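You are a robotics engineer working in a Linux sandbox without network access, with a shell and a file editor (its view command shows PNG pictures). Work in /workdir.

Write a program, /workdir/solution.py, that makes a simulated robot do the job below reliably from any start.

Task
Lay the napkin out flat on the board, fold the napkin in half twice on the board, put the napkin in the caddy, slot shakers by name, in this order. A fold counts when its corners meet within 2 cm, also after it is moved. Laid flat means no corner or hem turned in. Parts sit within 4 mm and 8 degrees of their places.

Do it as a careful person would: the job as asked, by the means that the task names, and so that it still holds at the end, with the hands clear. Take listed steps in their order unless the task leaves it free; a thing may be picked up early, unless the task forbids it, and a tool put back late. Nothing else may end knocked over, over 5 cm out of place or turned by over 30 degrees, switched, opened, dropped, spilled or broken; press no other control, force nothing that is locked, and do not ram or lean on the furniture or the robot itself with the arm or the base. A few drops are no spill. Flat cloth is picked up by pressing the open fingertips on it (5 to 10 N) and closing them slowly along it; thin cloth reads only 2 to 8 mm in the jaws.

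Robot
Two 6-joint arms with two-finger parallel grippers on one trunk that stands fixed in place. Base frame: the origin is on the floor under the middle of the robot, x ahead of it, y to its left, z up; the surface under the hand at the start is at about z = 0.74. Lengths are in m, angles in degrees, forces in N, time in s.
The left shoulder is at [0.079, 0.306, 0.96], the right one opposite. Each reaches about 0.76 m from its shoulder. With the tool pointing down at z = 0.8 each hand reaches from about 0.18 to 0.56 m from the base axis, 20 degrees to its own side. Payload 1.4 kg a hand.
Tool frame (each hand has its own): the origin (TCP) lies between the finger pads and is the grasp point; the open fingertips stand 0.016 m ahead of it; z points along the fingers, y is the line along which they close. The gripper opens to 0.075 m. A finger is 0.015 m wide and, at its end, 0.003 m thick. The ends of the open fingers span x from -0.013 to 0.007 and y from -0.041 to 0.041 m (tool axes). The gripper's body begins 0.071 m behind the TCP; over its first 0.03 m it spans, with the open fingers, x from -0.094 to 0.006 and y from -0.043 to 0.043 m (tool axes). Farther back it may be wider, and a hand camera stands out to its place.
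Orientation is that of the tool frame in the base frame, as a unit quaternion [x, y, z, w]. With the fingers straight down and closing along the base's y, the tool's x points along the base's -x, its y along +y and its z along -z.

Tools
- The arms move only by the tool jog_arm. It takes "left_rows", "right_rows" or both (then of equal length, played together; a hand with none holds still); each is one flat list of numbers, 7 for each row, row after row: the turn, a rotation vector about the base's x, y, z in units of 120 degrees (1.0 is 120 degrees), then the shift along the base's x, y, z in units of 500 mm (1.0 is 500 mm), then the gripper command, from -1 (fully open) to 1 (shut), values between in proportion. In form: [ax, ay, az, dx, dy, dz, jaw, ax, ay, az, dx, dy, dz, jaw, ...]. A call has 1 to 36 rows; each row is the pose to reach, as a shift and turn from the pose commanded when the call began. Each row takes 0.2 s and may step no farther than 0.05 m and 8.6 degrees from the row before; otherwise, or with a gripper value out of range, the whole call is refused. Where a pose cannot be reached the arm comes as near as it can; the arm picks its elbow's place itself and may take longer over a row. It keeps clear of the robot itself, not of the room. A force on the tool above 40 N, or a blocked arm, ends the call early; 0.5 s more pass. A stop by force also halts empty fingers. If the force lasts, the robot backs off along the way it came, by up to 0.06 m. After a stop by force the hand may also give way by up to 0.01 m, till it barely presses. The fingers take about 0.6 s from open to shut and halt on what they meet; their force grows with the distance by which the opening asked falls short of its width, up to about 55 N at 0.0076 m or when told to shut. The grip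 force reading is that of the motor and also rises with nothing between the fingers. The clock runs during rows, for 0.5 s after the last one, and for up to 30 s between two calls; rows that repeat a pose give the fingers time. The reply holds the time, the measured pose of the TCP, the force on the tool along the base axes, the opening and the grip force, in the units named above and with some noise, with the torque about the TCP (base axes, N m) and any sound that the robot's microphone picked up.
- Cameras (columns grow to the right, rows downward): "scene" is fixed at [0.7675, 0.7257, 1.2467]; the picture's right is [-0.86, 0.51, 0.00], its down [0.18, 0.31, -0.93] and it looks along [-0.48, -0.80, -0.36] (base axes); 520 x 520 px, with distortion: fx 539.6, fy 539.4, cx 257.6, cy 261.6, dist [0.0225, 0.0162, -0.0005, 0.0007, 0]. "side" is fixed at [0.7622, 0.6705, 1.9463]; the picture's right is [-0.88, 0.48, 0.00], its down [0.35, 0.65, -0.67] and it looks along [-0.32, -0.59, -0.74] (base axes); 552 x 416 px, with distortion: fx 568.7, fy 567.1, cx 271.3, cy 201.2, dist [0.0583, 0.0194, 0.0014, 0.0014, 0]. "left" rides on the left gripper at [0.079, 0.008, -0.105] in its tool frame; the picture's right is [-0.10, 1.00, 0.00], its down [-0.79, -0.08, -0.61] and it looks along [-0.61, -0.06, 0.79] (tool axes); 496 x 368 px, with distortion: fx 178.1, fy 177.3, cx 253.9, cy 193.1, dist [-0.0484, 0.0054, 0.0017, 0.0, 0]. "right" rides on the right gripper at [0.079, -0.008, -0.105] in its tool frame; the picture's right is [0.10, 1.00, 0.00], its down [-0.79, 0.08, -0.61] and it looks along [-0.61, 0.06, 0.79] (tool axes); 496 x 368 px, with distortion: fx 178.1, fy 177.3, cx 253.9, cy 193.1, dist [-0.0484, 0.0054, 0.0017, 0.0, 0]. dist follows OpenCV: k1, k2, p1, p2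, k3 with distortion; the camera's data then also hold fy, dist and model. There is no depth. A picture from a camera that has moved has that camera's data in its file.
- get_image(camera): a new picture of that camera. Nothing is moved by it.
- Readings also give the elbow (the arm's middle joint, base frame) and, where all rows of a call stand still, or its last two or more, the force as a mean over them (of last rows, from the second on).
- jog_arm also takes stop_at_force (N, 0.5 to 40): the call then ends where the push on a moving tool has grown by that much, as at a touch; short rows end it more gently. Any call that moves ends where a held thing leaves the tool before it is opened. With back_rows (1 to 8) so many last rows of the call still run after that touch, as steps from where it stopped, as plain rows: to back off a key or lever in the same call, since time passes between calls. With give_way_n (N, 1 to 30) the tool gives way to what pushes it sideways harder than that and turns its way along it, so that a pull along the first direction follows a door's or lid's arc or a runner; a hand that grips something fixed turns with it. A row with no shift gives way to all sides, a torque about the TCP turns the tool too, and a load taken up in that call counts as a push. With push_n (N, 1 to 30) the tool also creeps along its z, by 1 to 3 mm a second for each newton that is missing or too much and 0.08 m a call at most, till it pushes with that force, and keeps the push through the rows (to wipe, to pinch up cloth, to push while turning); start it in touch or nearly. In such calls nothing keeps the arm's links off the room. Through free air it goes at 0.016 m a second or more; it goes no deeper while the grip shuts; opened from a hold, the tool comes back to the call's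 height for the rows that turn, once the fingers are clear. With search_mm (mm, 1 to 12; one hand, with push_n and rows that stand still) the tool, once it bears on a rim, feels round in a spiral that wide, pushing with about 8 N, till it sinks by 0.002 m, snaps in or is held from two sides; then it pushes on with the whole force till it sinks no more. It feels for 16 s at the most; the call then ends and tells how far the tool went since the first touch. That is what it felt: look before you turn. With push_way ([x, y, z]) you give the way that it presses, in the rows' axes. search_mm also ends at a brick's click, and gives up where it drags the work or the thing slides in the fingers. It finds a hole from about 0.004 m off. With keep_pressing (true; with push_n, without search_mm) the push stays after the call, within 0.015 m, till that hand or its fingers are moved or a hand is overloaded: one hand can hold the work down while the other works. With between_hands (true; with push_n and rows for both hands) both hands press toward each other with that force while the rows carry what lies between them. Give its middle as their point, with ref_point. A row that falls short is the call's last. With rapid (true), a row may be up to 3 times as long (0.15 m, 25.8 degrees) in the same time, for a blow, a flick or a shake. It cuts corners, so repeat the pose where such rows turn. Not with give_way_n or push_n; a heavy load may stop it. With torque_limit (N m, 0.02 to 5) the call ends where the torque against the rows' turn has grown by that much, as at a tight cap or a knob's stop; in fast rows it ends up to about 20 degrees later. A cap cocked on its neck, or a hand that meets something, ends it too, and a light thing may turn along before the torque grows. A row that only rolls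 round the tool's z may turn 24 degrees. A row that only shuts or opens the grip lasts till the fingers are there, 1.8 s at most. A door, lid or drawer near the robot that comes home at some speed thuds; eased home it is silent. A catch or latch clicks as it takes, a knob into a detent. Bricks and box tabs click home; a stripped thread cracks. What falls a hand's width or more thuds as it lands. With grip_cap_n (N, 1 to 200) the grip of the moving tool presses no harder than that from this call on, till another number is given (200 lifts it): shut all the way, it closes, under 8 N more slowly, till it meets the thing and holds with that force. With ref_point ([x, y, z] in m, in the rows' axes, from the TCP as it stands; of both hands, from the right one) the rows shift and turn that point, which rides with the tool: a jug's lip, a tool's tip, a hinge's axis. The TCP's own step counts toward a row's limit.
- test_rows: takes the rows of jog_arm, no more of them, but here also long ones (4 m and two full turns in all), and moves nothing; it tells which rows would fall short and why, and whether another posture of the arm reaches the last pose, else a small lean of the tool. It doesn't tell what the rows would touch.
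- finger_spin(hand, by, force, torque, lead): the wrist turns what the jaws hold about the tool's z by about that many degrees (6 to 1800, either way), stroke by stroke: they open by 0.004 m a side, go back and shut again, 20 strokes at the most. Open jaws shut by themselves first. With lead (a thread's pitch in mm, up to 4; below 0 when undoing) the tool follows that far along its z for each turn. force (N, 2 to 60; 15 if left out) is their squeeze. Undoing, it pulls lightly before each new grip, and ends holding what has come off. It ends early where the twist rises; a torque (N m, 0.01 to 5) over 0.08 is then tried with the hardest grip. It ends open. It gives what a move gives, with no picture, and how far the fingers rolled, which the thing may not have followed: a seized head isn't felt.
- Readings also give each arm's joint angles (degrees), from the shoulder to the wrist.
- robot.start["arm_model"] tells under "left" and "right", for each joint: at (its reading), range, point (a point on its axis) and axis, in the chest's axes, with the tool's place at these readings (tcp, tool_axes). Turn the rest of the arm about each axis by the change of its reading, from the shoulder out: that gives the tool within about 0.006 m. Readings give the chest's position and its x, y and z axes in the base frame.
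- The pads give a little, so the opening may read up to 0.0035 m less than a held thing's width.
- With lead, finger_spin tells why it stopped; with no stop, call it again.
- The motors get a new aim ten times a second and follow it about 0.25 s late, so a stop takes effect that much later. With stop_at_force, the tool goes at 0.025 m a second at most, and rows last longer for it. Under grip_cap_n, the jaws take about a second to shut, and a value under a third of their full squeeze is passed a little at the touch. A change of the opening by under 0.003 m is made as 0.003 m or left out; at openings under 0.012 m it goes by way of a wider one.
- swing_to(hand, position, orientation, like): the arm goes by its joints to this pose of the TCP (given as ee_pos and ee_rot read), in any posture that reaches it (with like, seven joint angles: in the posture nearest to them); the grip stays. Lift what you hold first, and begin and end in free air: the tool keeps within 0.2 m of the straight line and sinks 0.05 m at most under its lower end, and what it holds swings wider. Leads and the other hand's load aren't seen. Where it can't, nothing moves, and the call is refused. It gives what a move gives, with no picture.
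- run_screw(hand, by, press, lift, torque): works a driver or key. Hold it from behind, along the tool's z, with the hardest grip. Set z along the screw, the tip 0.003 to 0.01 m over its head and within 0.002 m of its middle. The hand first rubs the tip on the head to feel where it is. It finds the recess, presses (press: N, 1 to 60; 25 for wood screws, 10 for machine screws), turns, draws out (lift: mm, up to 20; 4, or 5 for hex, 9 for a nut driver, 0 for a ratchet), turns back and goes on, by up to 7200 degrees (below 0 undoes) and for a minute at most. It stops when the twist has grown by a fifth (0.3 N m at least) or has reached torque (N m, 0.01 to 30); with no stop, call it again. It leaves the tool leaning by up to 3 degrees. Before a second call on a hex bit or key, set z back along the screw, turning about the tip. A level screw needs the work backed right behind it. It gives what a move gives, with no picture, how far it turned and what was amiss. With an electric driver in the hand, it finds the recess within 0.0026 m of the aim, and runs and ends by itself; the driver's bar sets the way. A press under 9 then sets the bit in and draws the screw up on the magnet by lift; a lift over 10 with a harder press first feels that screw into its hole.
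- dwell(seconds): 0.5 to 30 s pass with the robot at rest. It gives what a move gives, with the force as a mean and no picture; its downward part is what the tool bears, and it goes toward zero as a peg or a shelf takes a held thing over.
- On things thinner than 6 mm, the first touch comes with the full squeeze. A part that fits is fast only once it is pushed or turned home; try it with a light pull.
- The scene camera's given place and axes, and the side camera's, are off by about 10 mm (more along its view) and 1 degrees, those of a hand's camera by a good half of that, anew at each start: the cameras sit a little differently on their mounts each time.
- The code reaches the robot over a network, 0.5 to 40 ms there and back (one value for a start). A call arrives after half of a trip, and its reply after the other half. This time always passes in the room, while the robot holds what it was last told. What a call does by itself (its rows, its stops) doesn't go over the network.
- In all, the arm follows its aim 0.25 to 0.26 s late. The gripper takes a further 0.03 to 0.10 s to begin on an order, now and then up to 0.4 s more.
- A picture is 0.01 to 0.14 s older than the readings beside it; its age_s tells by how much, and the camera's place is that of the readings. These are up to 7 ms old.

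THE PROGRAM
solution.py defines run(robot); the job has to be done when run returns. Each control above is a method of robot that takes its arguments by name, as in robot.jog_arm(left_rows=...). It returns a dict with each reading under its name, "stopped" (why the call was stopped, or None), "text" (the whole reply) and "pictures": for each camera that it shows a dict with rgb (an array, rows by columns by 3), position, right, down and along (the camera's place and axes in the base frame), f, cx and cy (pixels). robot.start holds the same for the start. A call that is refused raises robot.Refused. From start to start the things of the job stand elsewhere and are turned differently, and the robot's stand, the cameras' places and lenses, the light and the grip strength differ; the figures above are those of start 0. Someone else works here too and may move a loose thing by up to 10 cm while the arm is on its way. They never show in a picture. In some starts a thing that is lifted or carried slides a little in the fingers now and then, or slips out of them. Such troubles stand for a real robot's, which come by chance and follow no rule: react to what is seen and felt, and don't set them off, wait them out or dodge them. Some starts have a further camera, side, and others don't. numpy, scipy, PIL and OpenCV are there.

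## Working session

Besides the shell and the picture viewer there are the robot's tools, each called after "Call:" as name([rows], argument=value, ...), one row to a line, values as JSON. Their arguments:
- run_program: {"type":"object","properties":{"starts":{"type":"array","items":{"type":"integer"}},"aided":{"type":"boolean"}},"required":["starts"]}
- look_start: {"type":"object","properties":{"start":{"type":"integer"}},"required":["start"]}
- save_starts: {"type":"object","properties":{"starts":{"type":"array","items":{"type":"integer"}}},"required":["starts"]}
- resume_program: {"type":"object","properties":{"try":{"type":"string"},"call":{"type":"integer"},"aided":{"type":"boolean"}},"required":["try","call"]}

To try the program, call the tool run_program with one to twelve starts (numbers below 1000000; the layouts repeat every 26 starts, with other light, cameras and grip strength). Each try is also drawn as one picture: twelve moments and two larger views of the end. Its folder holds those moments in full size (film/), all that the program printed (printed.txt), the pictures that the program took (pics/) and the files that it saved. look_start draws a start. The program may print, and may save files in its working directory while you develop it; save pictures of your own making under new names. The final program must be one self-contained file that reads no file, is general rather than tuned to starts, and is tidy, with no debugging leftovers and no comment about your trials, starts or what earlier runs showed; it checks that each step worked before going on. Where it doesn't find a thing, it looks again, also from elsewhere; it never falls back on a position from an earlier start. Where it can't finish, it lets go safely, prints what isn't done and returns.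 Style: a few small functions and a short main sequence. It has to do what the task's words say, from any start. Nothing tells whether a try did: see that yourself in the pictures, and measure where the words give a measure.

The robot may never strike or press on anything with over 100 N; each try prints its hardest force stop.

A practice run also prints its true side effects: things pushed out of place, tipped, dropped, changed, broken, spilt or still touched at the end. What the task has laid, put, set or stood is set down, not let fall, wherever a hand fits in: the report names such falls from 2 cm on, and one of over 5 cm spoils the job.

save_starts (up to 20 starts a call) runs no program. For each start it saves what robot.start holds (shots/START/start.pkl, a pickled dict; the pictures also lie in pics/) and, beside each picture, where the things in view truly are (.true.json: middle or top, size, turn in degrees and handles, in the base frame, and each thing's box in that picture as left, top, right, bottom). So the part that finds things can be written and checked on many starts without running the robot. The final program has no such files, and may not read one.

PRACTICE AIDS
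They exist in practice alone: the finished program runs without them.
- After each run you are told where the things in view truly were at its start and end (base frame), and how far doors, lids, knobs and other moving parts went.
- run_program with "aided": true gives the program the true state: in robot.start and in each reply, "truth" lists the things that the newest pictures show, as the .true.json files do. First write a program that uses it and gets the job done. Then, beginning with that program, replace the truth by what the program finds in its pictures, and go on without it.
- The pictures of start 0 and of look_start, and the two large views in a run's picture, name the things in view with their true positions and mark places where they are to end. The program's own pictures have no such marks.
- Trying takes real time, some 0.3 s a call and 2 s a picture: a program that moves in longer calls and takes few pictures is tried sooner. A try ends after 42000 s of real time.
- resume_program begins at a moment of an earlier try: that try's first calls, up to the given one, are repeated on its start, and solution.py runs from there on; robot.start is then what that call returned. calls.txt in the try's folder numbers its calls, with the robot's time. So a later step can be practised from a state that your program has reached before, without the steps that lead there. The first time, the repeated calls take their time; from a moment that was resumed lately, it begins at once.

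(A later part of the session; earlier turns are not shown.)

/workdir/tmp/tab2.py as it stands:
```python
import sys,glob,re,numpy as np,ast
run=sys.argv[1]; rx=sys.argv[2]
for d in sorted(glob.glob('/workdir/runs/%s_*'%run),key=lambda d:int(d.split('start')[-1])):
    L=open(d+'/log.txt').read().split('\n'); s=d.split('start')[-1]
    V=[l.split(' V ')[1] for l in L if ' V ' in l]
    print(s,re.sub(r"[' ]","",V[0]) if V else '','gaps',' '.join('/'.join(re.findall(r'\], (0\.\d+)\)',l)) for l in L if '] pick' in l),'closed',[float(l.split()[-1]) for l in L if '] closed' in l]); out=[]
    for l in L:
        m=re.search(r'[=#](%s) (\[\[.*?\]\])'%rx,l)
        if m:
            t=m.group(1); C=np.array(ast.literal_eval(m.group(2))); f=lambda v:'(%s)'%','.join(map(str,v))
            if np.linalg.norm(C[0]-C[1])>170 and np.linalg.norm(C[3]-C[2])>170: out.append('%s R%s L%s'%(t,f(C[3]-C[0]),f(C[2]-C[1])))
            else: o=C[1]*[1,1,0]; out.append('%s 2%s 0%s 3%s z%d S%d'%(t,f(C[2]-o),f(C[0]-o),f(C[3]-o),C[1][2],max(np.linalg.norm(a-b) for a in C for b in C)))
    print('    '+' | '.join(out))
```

Call:
run_program(starts=[2082,2108,2134,2160,2186,2212,2238,2264,1963,1931,1962,1960], aided=true)

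```text
start 2082: the program ran to its end; ended at 173 s after 111 calls; force stops 0; side effects: napkin is still touched; picture: runs/106_start2082/film.png
truly, at the start (base frame, m): napkin middle [0.481, 0.127, 0.775], its own corners [[0.637, 0.095, 0.763], [0.554, 0.27, 0.763], [0.365, 0.101, 0.765], [0.424, -0.023, 0.763]], 45% lying open; board top [0.515, 0.082, 0.762], turned -90.0 degrees; caddy top [0.453, -0.27, 0.746], turned -90.0 degrees; cheese shaker middle [0.625, 0.342, 0.788], turned 95.0 degrees; chili shaker middle [0.319, 0.401, 0.778], turned -155.0 degrees; basil shaker middle [0.598, 0.429, 0.788], turned 10.0 degrees; garlic shaker middle [0.419, 0.372, 0.788], turned -5.0 degrees; fennel shaker middle [0.486, 0.45, 0.788], turned 114.0 degrees; board middle [0.515, 0.082, 0.751], turned -90.0 degrees; caddy middle [0.489, -0.27, 0.755], turned -90.0 degrees; shaker stand middle [0.518, 0.405, 0.753], turned -88.0 degrees
truly, at the end (base frame, m): napkin middle [0.504, 0.131, 0.815], its own corners [[0.495, 0.08, 0.939], [0.395, 0.228, 0.763], [0.384, 0.208, 0.763], [0.513, 0.079, 0.958]], 31% lying open; board top [0.515, 0.082, 0.762], turned -90.0 degrees; caddy top [0.453, -0.27, 0.746], turned -90.0 degrees; cheese shaker middle [0.625, 0.342, 0.788], turned 95.0 degrees; chili shaker middle [0.319, 0.401, 0.778], turned -155.0 degrees; basil shaker middle [0.598, 0.429, 0.788], turned 10.0 degrees; garlic shaker middle [0.419, 0.372, 0.788], turned -5.0 degrees; fennel shaker middle [0.486, 0.45, 0.788], turned 114.0 degrees; board middle [0.515, 0.082, 0.751], turned -90.0 degrees; shaker stand middle [0.518, 0.405, 0.753], turned -88.0 degrees; caddy middle [0.489, -0.27, 0.755], turned -90.0 degrees

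start 2108: the program ran to its end; ended at 200 s after 142 calls; force stops 0; side effects: none; picture: runs/106_start2108/film.png
truly, at the start (base frame, m): napkin middle [0.481, 0.127, 0.775], its own corners [[0.637, 0.094, 0.763], [0.554, 0.27, 0.763], [0.365, 0.101, 0.765], [0.424, -0.023, 0.763]], 45% lying open; board top [0.515, 0.082, 0.762], turned -90.0 degrees; caddy top [0.453, -0.27, 0.746], turned -90.0 degrees; cheese shaker middle [0.625, 0.341, 0.788], turned 95.0 degrees; chili shaker middle [0.319, 0.401, 0.778], turned -155.0 degrees; basil shaker middle [0.598, 0.429, 0.788], turned 10.0 degrees; garlic shaker middle [0.419, 0.372, 0.788], turned -5.0 degrees; fennel shaker middle [0.486, 0.45, 0.788], turned 114.0 degrees; board middle [0.515, 0.082, 0.751], turned -90.0 degrees; shaker stand middle [0.518, 0.405, 0.753], turned -88.0 degrees; caddy middle [0.489, -0.27, 0.755], turned -90.0 degrees
truly, at the end (base frame, m): napkin middle [0.453, 0.172, 0.767], its own corners [[0.373, 0.226, 0.788], [0.382, 0.197, 0.763], [0.372, 0.187, 0.763], [0.363, 0.264, 0.777]], 29% lying open; board top [0.515, 0.082, 0.762], turned -90.0 degrees; caddy top [0.453, -0.27, 0.746], turned -90.0 degrees; cheese shaker middle [0.625, 0.341, 0.788], turned 95.0 degrees; chili shaker middle [0.319, 0.401, 0.778], turned -155.0 degrees; basil shaker middle [0.598, 0.429, 0.788], turned 10.0 degrees; garlic shaker middle [0.419, 0.372, 0.788], turned -8.0 degrees; fennel shaker middle [0.486, 0.45, 0.788], turned 114.0 degrees; board middle [0.515, 0.082, 0.751], turned -90.0 degrees; shaker stand middle [0.518, 0.405, 0.753], turned -88.0 degrees; caddy middle [0.489, -0.27, 0.755], turned -90.0 degrees

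start 2134: the program ran to its end; ended at 202 s after 143 calls; force stops 0; side effects: none; picture: runs/106_start2134/film.png
truly, at the start (base frame, m): napkin middle [0.481, 0.127, 0.775], its own corners [[0.637, 0.094, 0.763], [0.554, 0.27, 0.763], [0.365, 0.101, 0.765], [0.424, -0.023, 0.763]], 45% lying open; board top [0.515, 0.082, 0.762], turned -90.0 degrees; caddy top [0.453, -0.27, 0.746], turned -90.0 degrees; cheese shaker middle [0.625, 0.341, 0.788], turned 95.0 degrees; chili shaker middle [0.319, 0.401, 0.778], turned -155.0 degrees; basil shaker middle [0.598, 0.429, 0.788], turned 10.0 degrees; garlic shaker middle [0.419, 0.372, 0.788], turned -5.0 degrees; fennel shaker middle [0.486, 0.45, 0.788], turned 114.0 degrees; board middle [0.515, 0.082, 0.751], turned -90.0 degrees; caddy middle [0.489, -0.27, 0.755], turned -90.0 degrees; shaker stand middle [0.518, 0.405, 0.753], turned -88.0 degrees
truly, at the end (base frame, m): napkin middle [0.468, 0.14, 0.77], its own corners [[0.379, 0.158, 0.788], [0.386, 0.16, 0.763], [0.368, 0.136, 0.763], [0.382, 0.17, 0.795]], 23% lying open; board top [0.515, 0.082, 0.762], turned -90.0 degrees; caddy top [0.453, -0.27, 0.746], turned -90.0 degrees; cheese shaker middle [0.625, 0.341, 0.788], turned 95.0 degrees; chili shaker middle [0.319, 0.401, 0.778], turned -155.0 degrees; basil shaker middle [0.598, 0.429, 0.788], turned 10.0 degrees; garlic shaker middle [0.419, 0.372, 0.788], turned -5.0 degrees; fennel shaker middle [0.486, 0.45, 0.788], turned 114.0 degrees; board middle [0.515, 0.082, 0.751], turned -90.0 degrees; shaker stand middle [0.518, 0.405, 0.753], turned -88.0 degrees; caddy middle [0.489, -0.27, 0.755], turned -90.0 degrees

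start 2160: the program ran to its end; ended at 162 s after 108 calls; force stops 0; side effects: napkin is still touched; picture: runs/106_start2160/film.png
truly, at the start (base frame, m): napkin middle [0.481, 0.127, 0.775], its own corners [[0.637, 0.094, 0.763], [0.554, 0.27, 0.763], [0.365, 0.101, 0.765], [0.424, -0.023, 0.763]], 45% lying open; board top [0.515, 0.082, 0.762], turned -90.0 degrees; caddy top [0.453, -0.27, 0.746], turned -90.0 degrees; cheese shaker middle [0.625, 0.341, 0.788], turned 95.0 degrees; chili shaker middle [0.319, 0.401, 0.778], turned -155.0 degrees; basil shaker middle [0.598, 0.429, 0.788], turned 10.0 degrees; garlic shaker middle [0.419, 0.372, 0.788], turned -5.0 degrees; fennel shaker middle [0.486, 0.45, 0.788], turned 114.0 degrees; board middle [0.515, 0.082, 0.751], turned -90.0 degrees; caddy middle [0.489, -0.27, 0.755], turned -90.0 degrees; shaker stand middle [0.518, 0.405, 0.753], turned -88.0 degrees
truly, at the end (base frame, m): napkin middle [0.521, 0.121, 0.82], its own corners [[0.497, 0.08, 0.933], [0.411, 0.193, 0.763], [0.394, 0.156, 0.764], [0.501, 0.079, 0.93]], 29% lying open; board top [0.515, 0.082, 0.762], turned -90.0 degrees; caddy top [0.453, -0.27, 0.746], turned -90.0 degrees; cheese shaker middle [0.625, 0.341, 0.788], turned 95.0 degrees; chili shaker middle [0.319, 0.401, 0.778], turned -155.0 degrees; basil shaker middle [0.598, 0.429, 0.788], turned 10.0 degrees; garlic shaker middle [0.419, 0.372, 0.788], turned -5.0 degrees; fennel shaker middle [0.486, 0.45, 0.788], turned 114.0 degrees; board middle [0.515, 0.082, 0.751], turned -90.0 degrees; shaker stand middle [0.518, 0.405, 0.753], turned -88.0 degrees; caddy middle [0.489, -0.27, 0.755], turned -90.0 degrees

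start 2186: the program ran to its end; ended at 193 s after 145 calls; force stops 0; side effects: none; picture: runs/106_start2186/film.png
truly, at the start (base frame, m): napkin middle [0.481, 0.127, 0.775], its own corners [[0.637, 0.095, 0.763], [0.554, 0.27, 0.763], [0.365, 0.101, 0.765], [0.424, -0.023, 0.763]], 45% lying open; board top [0.515, 0.082, 0.762], turned -90.0 degrees; caddy top [0.453, -0.27, 0.746], turned -90.0 degrees; cheese shaker middle [0.625, 0.342, 0.788], turned 95.0 degrees; chili shaker middle [0.319, 0.401, 0.778], turned -155.0 degrees; basil shaker middle [0.598, 0.429, 0.788], turned 10.0 degrees; garlic shaker middle [0.419, 0.372, 0.788], turned -5.0 degrees; fennel shaker middle [0.486, 0.45, 0.788], turned 114.0 degrees; board middle [0.515, 0.082, 0.751], turned -90.0 degrees; shaker stand middle [0.518, 0.405, 0.753], turned -88.0 degrees; caddy middle [0.489, -0.27, 0.755], turned -90.0 degrees
truly, at the end (base frame, m): napkin middle [0.472, 0.158, 0.768], its own corners [[0.422, 0.162, 0.775], [0.389, 0.181, 0.763], [0.387, 0.17, 0.763], [0.418, 0.171, 0.787]], 23% lying open; board top [0.515, 0.082, 0.762], turned -90.0 degrees; caddy top [0.453, -0.27, 0.746], turned -90.0 degrees; cheese shaker middle [0.625, 0.342, 0.788], turned 95.0 degrees; chili shaker middle [0.319, 0.401, 0.778], turned -155.0 degrees; basil shaker middle [0.598, 0.429, 0.788], turned 10.0 degrees; garlic shaker middle [0.419, 0.372, 0.788], turned -5.0 degrees; fennel shaker middle [0.486, 0.45, 0.788], turned 114.0 degrees; board middle [0.515, 0.082, 0.751], turned -90.0 degrees; shaker stand middle [0.518, 0.405, 0.753], turned -88.0 degrees; caddy middle [0.489, -0.27, 0.755], turned -90.0 degrees

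start 2212: the program ran to its end; ended at 196 s after 140 calls; force stops 0; side effects: none; picture: runs/106_start2212/film.png
truly, at the start (base frame, m): napkin middle [0.481, 0.127, 0.775], its own corners [[0.637, 0.095, 0.763], [0.554, 0.27, 0.763], [0.365, 0.101, 0.765], [0.424, -0.023, 0.763]], 45% lying open; board top [0.515, 0.082, 0.762], turned -90.0 degrees; caddy top [0.453, -0.27, 0.746], turned -90.0 degrees; cheese shaker middle [0.625, 0.342, 0.788], turned 95.0 degrees; chili shaker middle [0.319, 0.401, 0.778], turned -155.0 degrees; basil shaker middle [0.598, 0.429, 0.788], turned 10.0 degrees; garlic shaker middle [0.419, 0.372, 0.788], turned -5.0 degrees; fennel shaker middle [0.486, 0.45, 0.788], turned 114.0 degrees; board middle [0.515, 0.082, 0.751], turned -90.0 degrees; caddy middle [0.489, -0.27, 0.755], turned -90.0 degrees; shaker stand middle [0.518, 0.405, 0.753], turned -88.0 degrees
truly, at the end (base frame, m): napkin middle [0.447, 0.172, 0.767], its own corners [[0.363, 0.261, 0.794], [0.372, 0.187, 0.763], [0.368, 0.176, 0.763], [0.357, 0.271, 0.778]], 29% lying open; board top [0.515, 0.082, 0.762], turned -90.0 degrees; caddy top [0.453, -0.27, 0.746], turned -90.0 degrees; cheese shaker middle [0.625, 0.342, 0.788], turned 95.0 degrees; chili shaker middle [0.319, 0.401, 0.778], turned -155.0 degrees; basil shaker middle [0.598, 0.429, 0.788], turned 10.0 degrees; garlic shaker middle [0.419, 0.372, 0.788], turned -5.0 degrees; fennel shaker middle [0.486, 0.45, 0.788], turned 114.0 degrees; board middle [0.515, 0.082, 0.751], turned -90.0 degrees; shaker stand middle [0.518, 0.405, 0.753], turned -88.0 degrees; caddy middle [0.489, -0.27, 0.755], turned -90.0 degrees

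start 2238: the program ran to its end; ended at 161 s after 111 calls; force stops 0; side effects: napkin is still touched; picture: runs/106_start2238/film.png
truly, at the start (base frame, m): napkin middle [0.481, 0.127, 0.775], its own corners [[0.637, 0.095, 0.763], [0.554, 0.27, 0.763], [0.365, 0.101, 0.765], [0.424, -0.023, 0.763]], 45% lying open; board top [0.515, 0.082, 0.762], turned -90.0 degrees; caddy top [0.453, -0.27, 0.746], turned -90.0 degrees; cheese shaker middle [0.625, 0.342, 0.788], turned 95.0 degrees; chili shaker middle [0.319, 0.401, 0.778], turned -155.0 degrees; basil shaker middle [0.598, 0.429, 0.788], turned 10.0 degrees; garlic shaker middle [0.419, 0.372, 0.788], turned -5.0 degrees; fennel shaker middle [0.486, 0.45, 0.788], turned 114.0 degrees; board middle [0.515, 0.082, 0.751], turned -90.0 degrees; shaker stand middle [0.518, 0.405, 0.753], turned -88.0 degrees; caddy middle [0.489, -0.27, 0.755], turned -90.0 degrees
truly, at the end (base frame, m): napkin middle [0.47, 0.108, 0.801], its own corners [[0.399, -0.082, 0.765], [0.375, 0.235, 0.763], [0.361, 0.205, 0.781], [0.513, 0.067, 0.942]], 40% lying open; board top [0.515, 0.082, 0.762], turned -90.0 degrees; caddy top [0.453, -0.27, 0.746], turned -90.0 degrees; cheese shaker middle [0.625, 0.342, 0.788], turned 95.0 degrees; chili shaker middle [0.319, 0.401, 0.778], turned -155.0 degrees; basil shaker middle [0.598, 0.429, 0.788], turned 10.0 degrees; garlic shaker middle [0.419, 0.372, 0.788], turned -5.0 degrees; fennel shaker middle [0.486, 0.45, 0.788], turned 114.0 degrees; board middle [0.515, 0.082, 0.751], turned -90.0 degrees; shaker stand middle [0.518, 0.405, 0.753], turned -88.0 degrees; caddy middle [0.489, -0.27, 0.755], turned -90.0 degrees

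start 2264: the program ran to its end; ended at 168 s after 113 calls; force stops 0; side effects: napkin is still touched; picture: runs/106_start2264/film.png
truly, at the start (base frame, m): napkin middle [0.481, 0.127, 0.775], its own corners [[0.637, 0.095, 0.763], [0.554, 0.27, 0.763], [0.365, 0.101, 0.765], [0.424, -0.023, 0.763]], 45% lying open; board top [0.515, 0.082, 0.762], turned -90.0 degrees; caddy top [0.453, -0.27, 0.746], turned -90.0 degrees; cheese shaker middle [0.625, 0.342, 0.788], turned 95.0 degrees; chili shaker middle [0.319, 0.401, 0.778], turned -155.0 degrees; basil shaker middle [0.598, 0.429, 0.788], turned 10.0 degrees; garlic shaker middle [0.419, 0.372, 0.788], turned -5.0 degrees; fennel shaker middle [0.486, 0.45, 0.788], turned 114.0 degrees; board middle [0.515, 0.082, 0.751], turned -90.0 degrees; shaker stand middle [0.518, 0.405, 0.753], turned -88.0 degrees; caddy middle [0.489, -0.27, 0.755], turned -90.0 degrees
truly, at the end (base frame, m): napkin middle [0.505, 0.115, 0.817], its own corners [[0.498, 0.08, 0.933], [0.382, 0.175, 0.763], [0.368, 0.148, 0.763], [0.496, 0.08, 0.94]], 26% lying open; board top [0.515, 0.082, 0.762], turned -90.0 degrees; caddy top [0.453, -0.27, 0.746], turned -90.0 degrees; cheese shaker middle [0.625, 0.342, 0.788], turned 95.0 degrees; chili shaker middle [0.319, 0.401, 0.778], turned -155.0 degrees; basil shaker middle [0.598, 0.429, 0.788], turned 10.0 degrees; garlic shaker middle [0.419, 0.372, 0.788], turned -5.0 degrees; fennel shaker middle [0.486, 0.45, 0.788], turned 114.0 degrees; board middle [0.515, 0.082, 0.751], turned -90.0 degrees; shaker stand middle [0.518, 0.405, 0.753], turned -88.0 degrees; caddy middle [0.489, -0.27, 0.755], turned -90.0 degrees

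start 1963: the program ran to its end; ended at 181 s after 133 calls; force stops 0; side effects: none; picture: runs/106_start1963/film.png
truly, at the start (base frame, m): napkin middle [0.485, -0.249, 0.775], its own corners [[0.631, -0.287, 0.775], [0.559, -0.107, 0.763], [0.364, -0.266, 0.763], [0.414, -0.396, 0.763]], 45% lying open; board top [0.44, -0.26, 0.762], turned -90.0 degrees; caddy top [0.403, -0.62, 0.746], turned -90.0 degrees; cheese shaker middle [0.613, 0.032, 0.778], turned -3.0 degrees; chili shaker middle [0.294, 0.038, 0.788], turned -175.0 degrees; basil shaker middle [0.501, 0.108, 0.788], turned -110.0 degrees; garlic shaker middle [0.396, 0.016, 0.788], turned -109.0 degrees; fennel shaker middle [0.419, 0.124, 0.788], turned -2.0 degrees; board middle [0.44, -0.26, 0.751], turned -90.0 degrees; shaker stand middle [0.421, 0.095, 0.753], turned -81.0 degrees
truly, at the end (base frame, m): napkin middle [0.383, -0.303, 0.769], its own corners [[0.311, -0.361, 0.763], [0.329, -0.356, 0.766], [0.314, -0.36, 0.783], [0.309, -0.356, 0.764]], 23% lying open; board top [0.44, -0.26, 0.762], turned -90.0 degrees; caddy top [0.403, -0.62, 0.746], turned -90.0 degrees; cheese shaker middle [0.613, 0.032, 0.778], turned -3.0 degrees; chili shaker middle [0.294, 0.038, 0.788], turned -175.0 degrees; basil shaker middle [0.501, 0.108, 0.788], turned -110.0 degrees; garlic shaker middle [0.396, 0.016, 0.788], turned -109.0 degrees; fennel shaker middle [0.419, 0.124, 0.788], turned -2.0 degrees; board middle [0.44, -0.26, 0.751], turned -90.0 degrees; caddy middle [0.439, -0.62, 0.755], turned -90.0 degrees; shaker stand middle [0.421, 0.095, 0.753], turned -81.0 degrees

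start 1931: the program ran to its end; ended at 281 s after 206 calls; force stops 0; side effects: none; picture: runs/106_start1931/film.png
truly, at the start (base frame, m): napkin middle [0.411, 0.031, 0.775], its own corners [[0.547, -0.047, 0.777], [0.526, 0.146, 0.763], [0.293, 0.042, 0.763], [0.308, -0.086, 0.763]], 43% lying open; board top [0.409, -0.005, 0.762], turned -90.0 degrees; caddy top [0.353, -0.37, 0.746], turned -90.0 degrees; cheese shaker middle [0.482, 0.283, 0.788], turned 172.0 degrees; chili shaker middle [0.281, 0.364, 0.788], turned -1.0 degrees; basil shaker middle [0.501, 0.37, 0.788], turned 93.0 degrees; garlic shaker middle [0.351, 0.264, 0.788], turned 51.0 degrees; fennel shaker middle [0.422, 0.32, 0.788], turned 15.0 degrees; board middle [0.409, -0.005, 0.751], turned -90.0 degrees; shaker stand middle [0.411, 0.341, 0.753], turned -86.0 degrees; caddy middle [0.389, -0.37, 0.755], turned -90.0 degrees
truly, at the end (base frame, m): napkin middle [0.407, -0.083, 0.768], its own corners [[0.335, -0.143, 0.763], [0.478, -0.057, 0.767], [0.314, -0.172, 0.788], [0.332, -0.133, 0.763]], 30% lying open; board top [0.409, -0.005, 0.762], turned -90.0 degrees; caddy top [0.353, -0.37, 0.746], turned -90.0 degrees; cheese shaker middle [0.482, 0.283, 0.788], turned 172.0 degrees; chili shaker middle [0.281, 0.364, 0.788], turned -1.0 degrees; basil shaker middle [0.501, 0.37, 0.788], turned 93.0 degrees; garlic shaker middle [0.351, 0.264, 0.788], turned 51.0 degrees; fennel shaker middle [0.422, 0.32, 0.788], turned 15.0 degrees; board middle [0.409, -0.005, 0.751], turned -90.0 degrees; shaker stand middle [0.411, 0.341, 0.753], turned -86.0 degrees; caddy middle [0.389, -0.37, 0.755], turned -90.0 degrees

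start 1962: the program ran to its end; ended at 194 s after 139 calls; force stops 0; side effects: none; picture: runs/106_start1962/film.png
truly, at the start (base frame, m): napkin middle [0.54, -0.223, 0.775], its own corners [[0.684, -0.269, 0.776], [0.621, -0.086, 0.763], [0.422, -0.236, 0.763], [0.463, -0.364, 0.763]], 44% lying open; board top [0.509, -0.205, 0.762], turned -90.0 degrees; caddy top [0.453, -0.57, 0.746], turned -90.0 degrees; cheese shaker middle [0.634, 0.085, 0.788], turned 60.0 degrees; chili shaker middle [0.331, 0.137, 0.778], turned -65.0 degrees; basil shaker middle [0.643, 0.159, 0.788], turned -4.0 degrees; garlic shaker middle [0.459, 0.07, 0.788], turned 27.0 degrees; fennel shaker middle [0.48, 0.173, 0.788], turned 136.0 degrees; board middle [0.509, -0.205, 0.751], turned -90.0 degrees; caddy middle [0.489, -0.57, 0.755], turned -90.0 degrees; shaker stand middle [0.537, 0.142, 0.753], turned -86.0 degrees
truly, at the end (base frame, m): napkin middle [0.437, -0.256, 0.771], its own corners [[0.345, -0.298, 0.763], [0.55, -0.221, 0.783], [0.331, -0.328, 0.781], [0.346, -0.294, 0.764]], 23% lying open; board top [0.509, -0.205, 0.762], turned -90.0 degrees; caddy top [0.453, -0.57, 0.746], turned -90.0 degrees; cheese shaker middle [0.634, 0.085, 0.788], turned 60.0 degrees; chili shaker middle [0.331, 0.137, 0.778], turned -65.0 degrees; basil shaker middle [0.643, 0.159, 0.788], turned -4.0 degrees; garlic shaker middle [0.459, 0.07, 0.788], turned 27.0 degrees; fennel shaker middle [0.48, 0.173, 0.788], turned 136.0 degrees; board middle [0.509, -0.205, 0.751], turned -90.0 degrees; shaker stand middle [0.537, 0.142, 0.753], turned -86.0 degrees; caddy middle [0.489, -0.57, 0.755], turned -90.0 degrees

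start 1960: the program ran to its end; ended at 221 s after 165 calls; force stops 0; side effects: none; picture: runs/106_start1960/film.png
truly, at the start (base frame, m): napkin middle [0.387, -0.065, 0.776], its own corners [[0.534, -0.124, 0.776], [0.495, 0.063, 0.763], [0.272, -0.071, 0.763], [0.297, -0.197, 0.763]], 45% lying open; board top [0.408, -0.11, 0.762], turned -89.0 degrees; caddy top [0.353, -0.47, 0.746], turned -90.0 degrees; cheese shaker middle [0.465, 0.176, 0.788], turned 16.0 degrees; chili shaker middle [0.299, 0.269, 0.788], turned 133.0 degrees; basil shaker middle [0.559, 0.253, 0.778], turned -124.0 degrees; garlic shaker middle [0.305, 0.195, 0.788], turned 95.0 degrees; fennel shaker middle [0.428, 0.243, 0.788], turned 31.0 degrees; board middle [0.408, -0.11, 0.751], turned -89.0 degrees; shaker stand middle [0.357, 0.221, 0.753], turned -87.0 degrees; caddy middle [0.389, -0.47, 0.755], turned -90.0 degrees
truly, at the end (base frame, m): napkin middle [0.402, -0.076, 0.764], its own corners [[0.562, -0.243, 0.766], [0.564, 0.073, 0.763], [0.255, 0.037, 0.763], [0.245, -0.229, 0.763]], 92% lying open; board top [0.408, -0.11, 0.762], turned -89.0 degrees; caddy top [0.353, -0.47, 0.746], turned -90.0 degrees; cheese shaker middle [0.465, 0.176, 0.788], turned 16.0 degrees; chili shaker middle [0.299, 0.269, 0.788], turned 133.0 degrees; basil shaker middle [0.559, 0.253, 0.778], turned -124.0 degrees; garlic shaker middle [0.305, 0.195, 0.788], turned 95.0 degrees; fennel shaker middle [0.428, 0.243, 0.788], turned 31.0 degrees; board middle [0.408, -0.11, 0.751], turned -89.0 degrees; shaker stand middle [0.357, 0.221, 0.753], turned -87.0 degrees; caddy middle [0.389, -0.47, 0.755], turned -90.0 degrees
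```

```bash
cd /workdir; python3 tmp/tab2.py 106 'strip|placed\w*|down\w|square|freeE|opened'; cat exp/p13.py
```

```text
1931 {end:(35,35,-60),E:(hem,0.026,0.018)} gaps 0.0017/0.002 0.0017 0.0027 closed []
    placed R(-1,14,13) L(21,-16,7) | strip R(-4,10,0) L(-4,-8,2) | downE 2(-136,-87,52) 0(-144,-95,1) 3(-147,-85,1) z6 S172 | freeE 2(-138,-84,50) 0(-143,-92,1) 3(-146,-82,1) z5 S170 | downA 2(-139,-84,22) 0(-142,-87,1) 3(-145,-77,1) z6 S166 | opened 2(-157,-83,19) 0(-143,-86,1) 3(-146,-76,1) z5 S178 | square 2(-163,-115,26) 0(-143,-86,1) 3(-146,-76,1) z5 S200
1960 {end:(0,55,-55),z:0.025} gaps  closed []
    
1962 {end:(-45,40,-80),z:0.028} gaps 0.0016/0.0018 0.0016 0.0023 closed []
    placed R(2,8,12) L(20,-18,14) | strip R(2,2,1) L(-9,-13,0) | downE 2(-168,-79,86) 0(-218,-108,1) 3(-217,-103,2) z1 S243 | freeE 2(-168,-70,86) 0(-218,-99,1) 3(-217,-94,2) z1 S239 | downA 2(-224,-104,21) 0(-205,-75,1) 3(-204,-71,2) z24 S246 | opened 2(-220,-105,19) 0(-206,-76,1) 3(-205,-72,2) z21 S243 | square 2(-220,-106,19) 0(-206,-76,1) 3(-205,-72,2) z21 S244
1963 {} gaps 0.0018/0.0014 0.0022 0.0022 closed []
    placed R(5,10,12) L(18,-24,20) | strip R(3,4,2) L(-9,-18,6) | downE 2(-2,3,57) 0(-22,-40,1) 3(-23,-32,2) z58 S73 | freeE 2(-2,4,57) 0(-21,-39,1) 3(-22,-31,2) z58 S73 | downA 2(-3,5,11) 0(-22,-11,1) 3(-24,-5,1) z12 S26 | opened 2(-6,9,11) 0(-23,-7,1) 3(-26,-2,1) z14 S29 | square 2(-15,-3,21) 0(-18,-4,1) 3(-20,1,2) z4 S22
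2082 {E:(hem,0.026,0.018)} gaps 0.0019/0.0019 0.003 0.0385 closed []
    placed R(14,14,24) L(15,-22,10) | strip R(8,2,13) L(-9,-8,0) | square R(18,-1,19) L(-11,-20,0)
2108 {end:(35,35,-60)} gaps 0.0017/0.0021 0.0021 0.0021 closed []
    placed R(3,6,15) L(14,-22,8) | strip R(2,5,1) L(2,-7,1) | downE 2(-9,-10,1) 0(5,18,43) 3(6,26,44) z1 S58 | freeE 2(-10,-10,1) 0(4,19,42) 3(5,27,43) z1 S57 | downA 2(-10,-11,1) 0(-1,22,16) 3(0,30,17) z1 S45 | opened 2(-10,-10,1) 0(-7,29,27) 3(2,42,27) z1 S59 | square 2(-10,-10,1) 0(-9,29,26) 3(-19,67,15) z1 S78
2134 {end:(-45,40,-80)} gaps 0.0016/0.0022 0.0023 0.0023 closed []
    placed R(-1,9,26) L(21,-16,11) | strip R(-4,7,5) L(-2,-11,0) | downE 2(-19,-23,1) 0(33,8,53) 3(27,5,48) z1 S79 | freeE 2(-16,-24,1) 0(10,5,54) 3(4,2,49) z1 S65 | downA 2(-19,-25,1) 0(-2,3,27) 3(-8,0,23) z1 S41 | opened 2(-18,-24,1) 0(-5,-4,28) 3(-4,6,30) z0 S44 | square 2(-18,-24,1) 0(-7,-2,26) 3(-4,10,33) z1 S48
2160 {end:(0,55,-55),E:(hem,0.026,0.018)} gaps 0.0017/0.0021 0.0027 0.0384 closed []
    placed R(1,9,27) L(17,-19,8) | strip R(-7,3,3) L(-1,-6,2) | square R(4,-1,-3) L(-18,-37,1)
2186 {z:0.032} gaps 0.0017/0.0022 0.0022 0.0022 closed []
    placed R(8,16,25) L(17,-9,4) | strip R(-2,2,7) L(-1,-11,0) | downE 2(-2,-11,1) 0(23,-2,42) 3(21,10,53) z1 S60 | freeE 2(-2,-11,1) 0(23,-1,42) 3(21,11,52) z1 S60 | downA 2(-2,-11,1) 0(20,5,35) 3(19,16,45) z1 S55 | opened 2(-2,-11,1) 0(33,-19,13) 3(29,-10,25) z1 S39 | square 2(-2,-11,1) 0(33,-19,13) 3(29,-10,25) z1 S39
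2212 {end:(35,35,-60),z:0.032} gaps 0.0016/0.0016 0.002 0.0023 closed []
    placed R(4,7,13) L(18,-20,8) | strip R(4,8,1) L(-2,-9,0) | downE 2(-3,-10,1) 0(12,21,43) 3(15,33,40) z1 S60 | freeE 2(-4,-11,1) 0(10,21,43) 3(13,33,40) z1 S61 | downA 2(-4,-11,1) 0(4,26,35) 3(7,38,31) z1 S58 | opened 2(-4,-11,1) 0(-5,68,36) 3(-15,84,16) z1 S96 | square 2(-4,-11,1) 0(-9,74,32) 3(-14,84,16) z1 S96
2238 {end:(-90,25,-45),E:(pleat,0.016,0.052)} gaps 0.0017/0.0017 0.0017 0.0519 closed []
    placed R(7,12,24) L(18,-21,13) | strip R(2,1,10) L(-15,-14,0) | square R(115,148,177) L(-14,-30,18)
2264 {end:(0,25,-30),E:(hem,0.022,0.015)} gaps 0.0017/0.002 0.002 0.034 closed []
    placed R(2,11,28) L(23,-18,9) | strip R(-7,-1,10) L(-4,-11,0) | square R(-2,0,7) L(-14,-27,0)
VERTEX = TIP + [0.014, 0, -0.003]
def fold_again(rig, strip, V):
    """s = 1: the right end goes onto the left one."""
    s = page_side(rig)
    near_hand = "left" if s > 0 else "right"; far_hand = other(near_hand)
    C = strip.corners
    A0, E0, A1, E1 = (C[2], C[3], C[1], C[0]) if s > 0 else (C[1], C[0], C[2], C[3])
    along = unit(A1 - A0 + E1 - E0); ahead = s * np.cross(along, UP)
    pa = pleat(A0, unit(along + ahead), 45 * s, *V.get("A", (0.012, 0.045)))
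    kind = V.get("E", ("push", 0.032))
    if kind[0] == "pleat": pe = pleat(E0, unit(along - ahead), -45 * s, *kind[1:])
    elif kind[0] == "push": pe = hem_pinch(E0, unit(ahead - along), kind[1], 45 * s, 0.002)
    else:
        q = strip.outline[np.linalg.norm(strip.outline - (E0 + kind[2] * unit(A0 - E0)), axis=1).argmin()]
        pe = hem_pinch(q, -along, kind[1], 0, 0.002)
    pinches = {near_hand: pa, far_hand: pe}
    held = lambda p: at_height(p.middle + p.drift * p.bite, BOARD_Z)
    def lean(point, heading, angle, toward):
        return leaned(tool_pose(point, heading), np.cross(direction(s * toward), UP) * np.radians(angle))
    if not pick_up(rig, {near_hand: pa}, 0.01): return let_go(rig, {near_hand: pa})
    probe("heldA")
    a, e = held(pa), held(pe)
    rig.go({near_hand: lean(a + 0.01 * UP, pa.heading, 30, -25)}, 0.1)
    if not pick_up(rig, {far_hand: pe}, 0.012): return let_go(rig, pinches)
    probe("heldE"); snap2("heldE", far_hand)
    yaw, beta, toward = V.get("end", (0, 40, -60))
    def turned(t):
        return lean(np.zeros(3), pa.heading + s * yaw * t, 30 + (beta - 30) * t, -25 + (toward + 25) * t), tool_pose(np.zeros(3), pe.heading + s * t * {"pleat": 90, "push": -45, "hem": 0}[kind[0]])
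    def move(steps, speed=0.1):
        return rig.go({hand: [shifted(turned(t)[k], P[k] + z * UP) for P, z, t in steps] for k, hand in enumerate((near_hand, far_hand))}, speed)
    drag = 0.14
    start = np.array([a, e]); fold = start + (((A1 - drag * along - start) @ along - NAPKIN_SIDE / 2))[:, None] * along
    h = V.get("h", 0.15); log("flip", s, "drag", round(drag, 2))
    mix = lambda P, Q, u: P + u * (Q - P)
    move([(mix(start, fold, 0.15), 0.07, 0), (mix(start, fold, 0.5), 0.12, 0.2), (fold, h, 0.5), (fold + 0.02 * along, h - 0.003, 0.6)]); probe("top2")
    seen = napkin_on_board(rig, [rig.look(hand) for hand in HANDS])
    A1, E1 = seen.farthest(unit(along - ahead)), seen.farthest(unit(along + ahead)); log("lower", ((np.array([A1, E1]) - board_top(rig)[:3, 3])[:, :2] * 1000).round().tolist())
    vertex = turned(1)[0][:3, :3] @ (VERTEX - TIP) * [1, 1, 0]
    end = np.array([A1 + 0.003 * (ahead - along) - vertex, E1 - 0.018 * ahead - 0.008 * along])
    zr = V.get("z", 0.013)
    move([(mix(fold, end, u), z, t) for u, z, t in ((0.45, h - 0.022, 0.85), (0.72, 0.095, 1), (0.92, 0.05, 1), (0.98, 0.035, 1))], 0.08); probe("low")
    rig.go({far_hand: shifted(turned(1)[1], end[1] + 0.014 * UP)}, 0.05); probe("downE"); snap2("downE", far_hand)
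    rig.grip({far_hand: 0.04}, rows=4); rig.busy.discard(far_hand)
    rig.travel({}); rig.look(near_hand); probe("freeE")
    T = rig.eased(near_hand, shifted(turned(1)[0], end[0] + zr * UP))
    rig.go({near_hand: T}, 0.05); rig.settle({near_hand: T}); probe("downA"); snap2("downA", near_hand); log("lean", round(np.degrees(np.arccos(-T[2, 2]))), "vertex", (apply(np.linalg.inv(rig.tool(near_hand)), truth("napkin", "own_corners")[[0, 3] if s > 0 else [1, 2]]) * 1000).round().tolist())
    rig.grip({near_hand: 0.025}, rows=3); probe("opened")
    rig.go({near_hand: shifted(T, -0.05 * T[:3, 2])}, 0.08); rig.busy.clear()
HEM = ("hem", 0.026, 0.018)
VARIANTS = {2082: dict(E=HEM), 2108: dict(end=(35, 35, -60)), 2134: dict(end=(-45, 40, -80)), 2160: dict(end=(0, 55, -55), E=HEM), 2186: dict(z=0.032), 2212: dict(end=(35, 35, -60), z=0.032), 2238: dict(end=(-90, 25, -45), E=("pleat", 0.016, 0.052)),
            2264: dict(end=(0, 25, -30), E=("hem", 0.022, 0.015)), 1963: dict(), 1931: dict(end=(35, 35, -60), E=HEM), 1962: dict(end=(-45, 40, -80), z=0.028), 1960: dict(end=(0, 55, -55), z=0.025)}
def experiment(robot):
    V = VARIANTS[START]; PAR.update(V.get("p", {})); log("V", V); CAP[0] = 220
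    rig = Rig(robot); survey(rig); RIG[:] = [rig]
    n = lay_flat(rig); log("FLAT"); CAP[0] = 350
    while not fold_by_corners(rig, push_away(rig, n)): n = lay_flat(rig)
    TAG[0] = "strip"; n = see_napkin(rig); result(rig, "strip"); log("wished", ((strip_place(rig) - board_top(rig)[:3, 3]) * 1000).round())
    TAG[0] = "fold2"; fold_again(rig, n, V); TAG[0] = "square"; n = see_napkin(rig); result(rig, "square")
```

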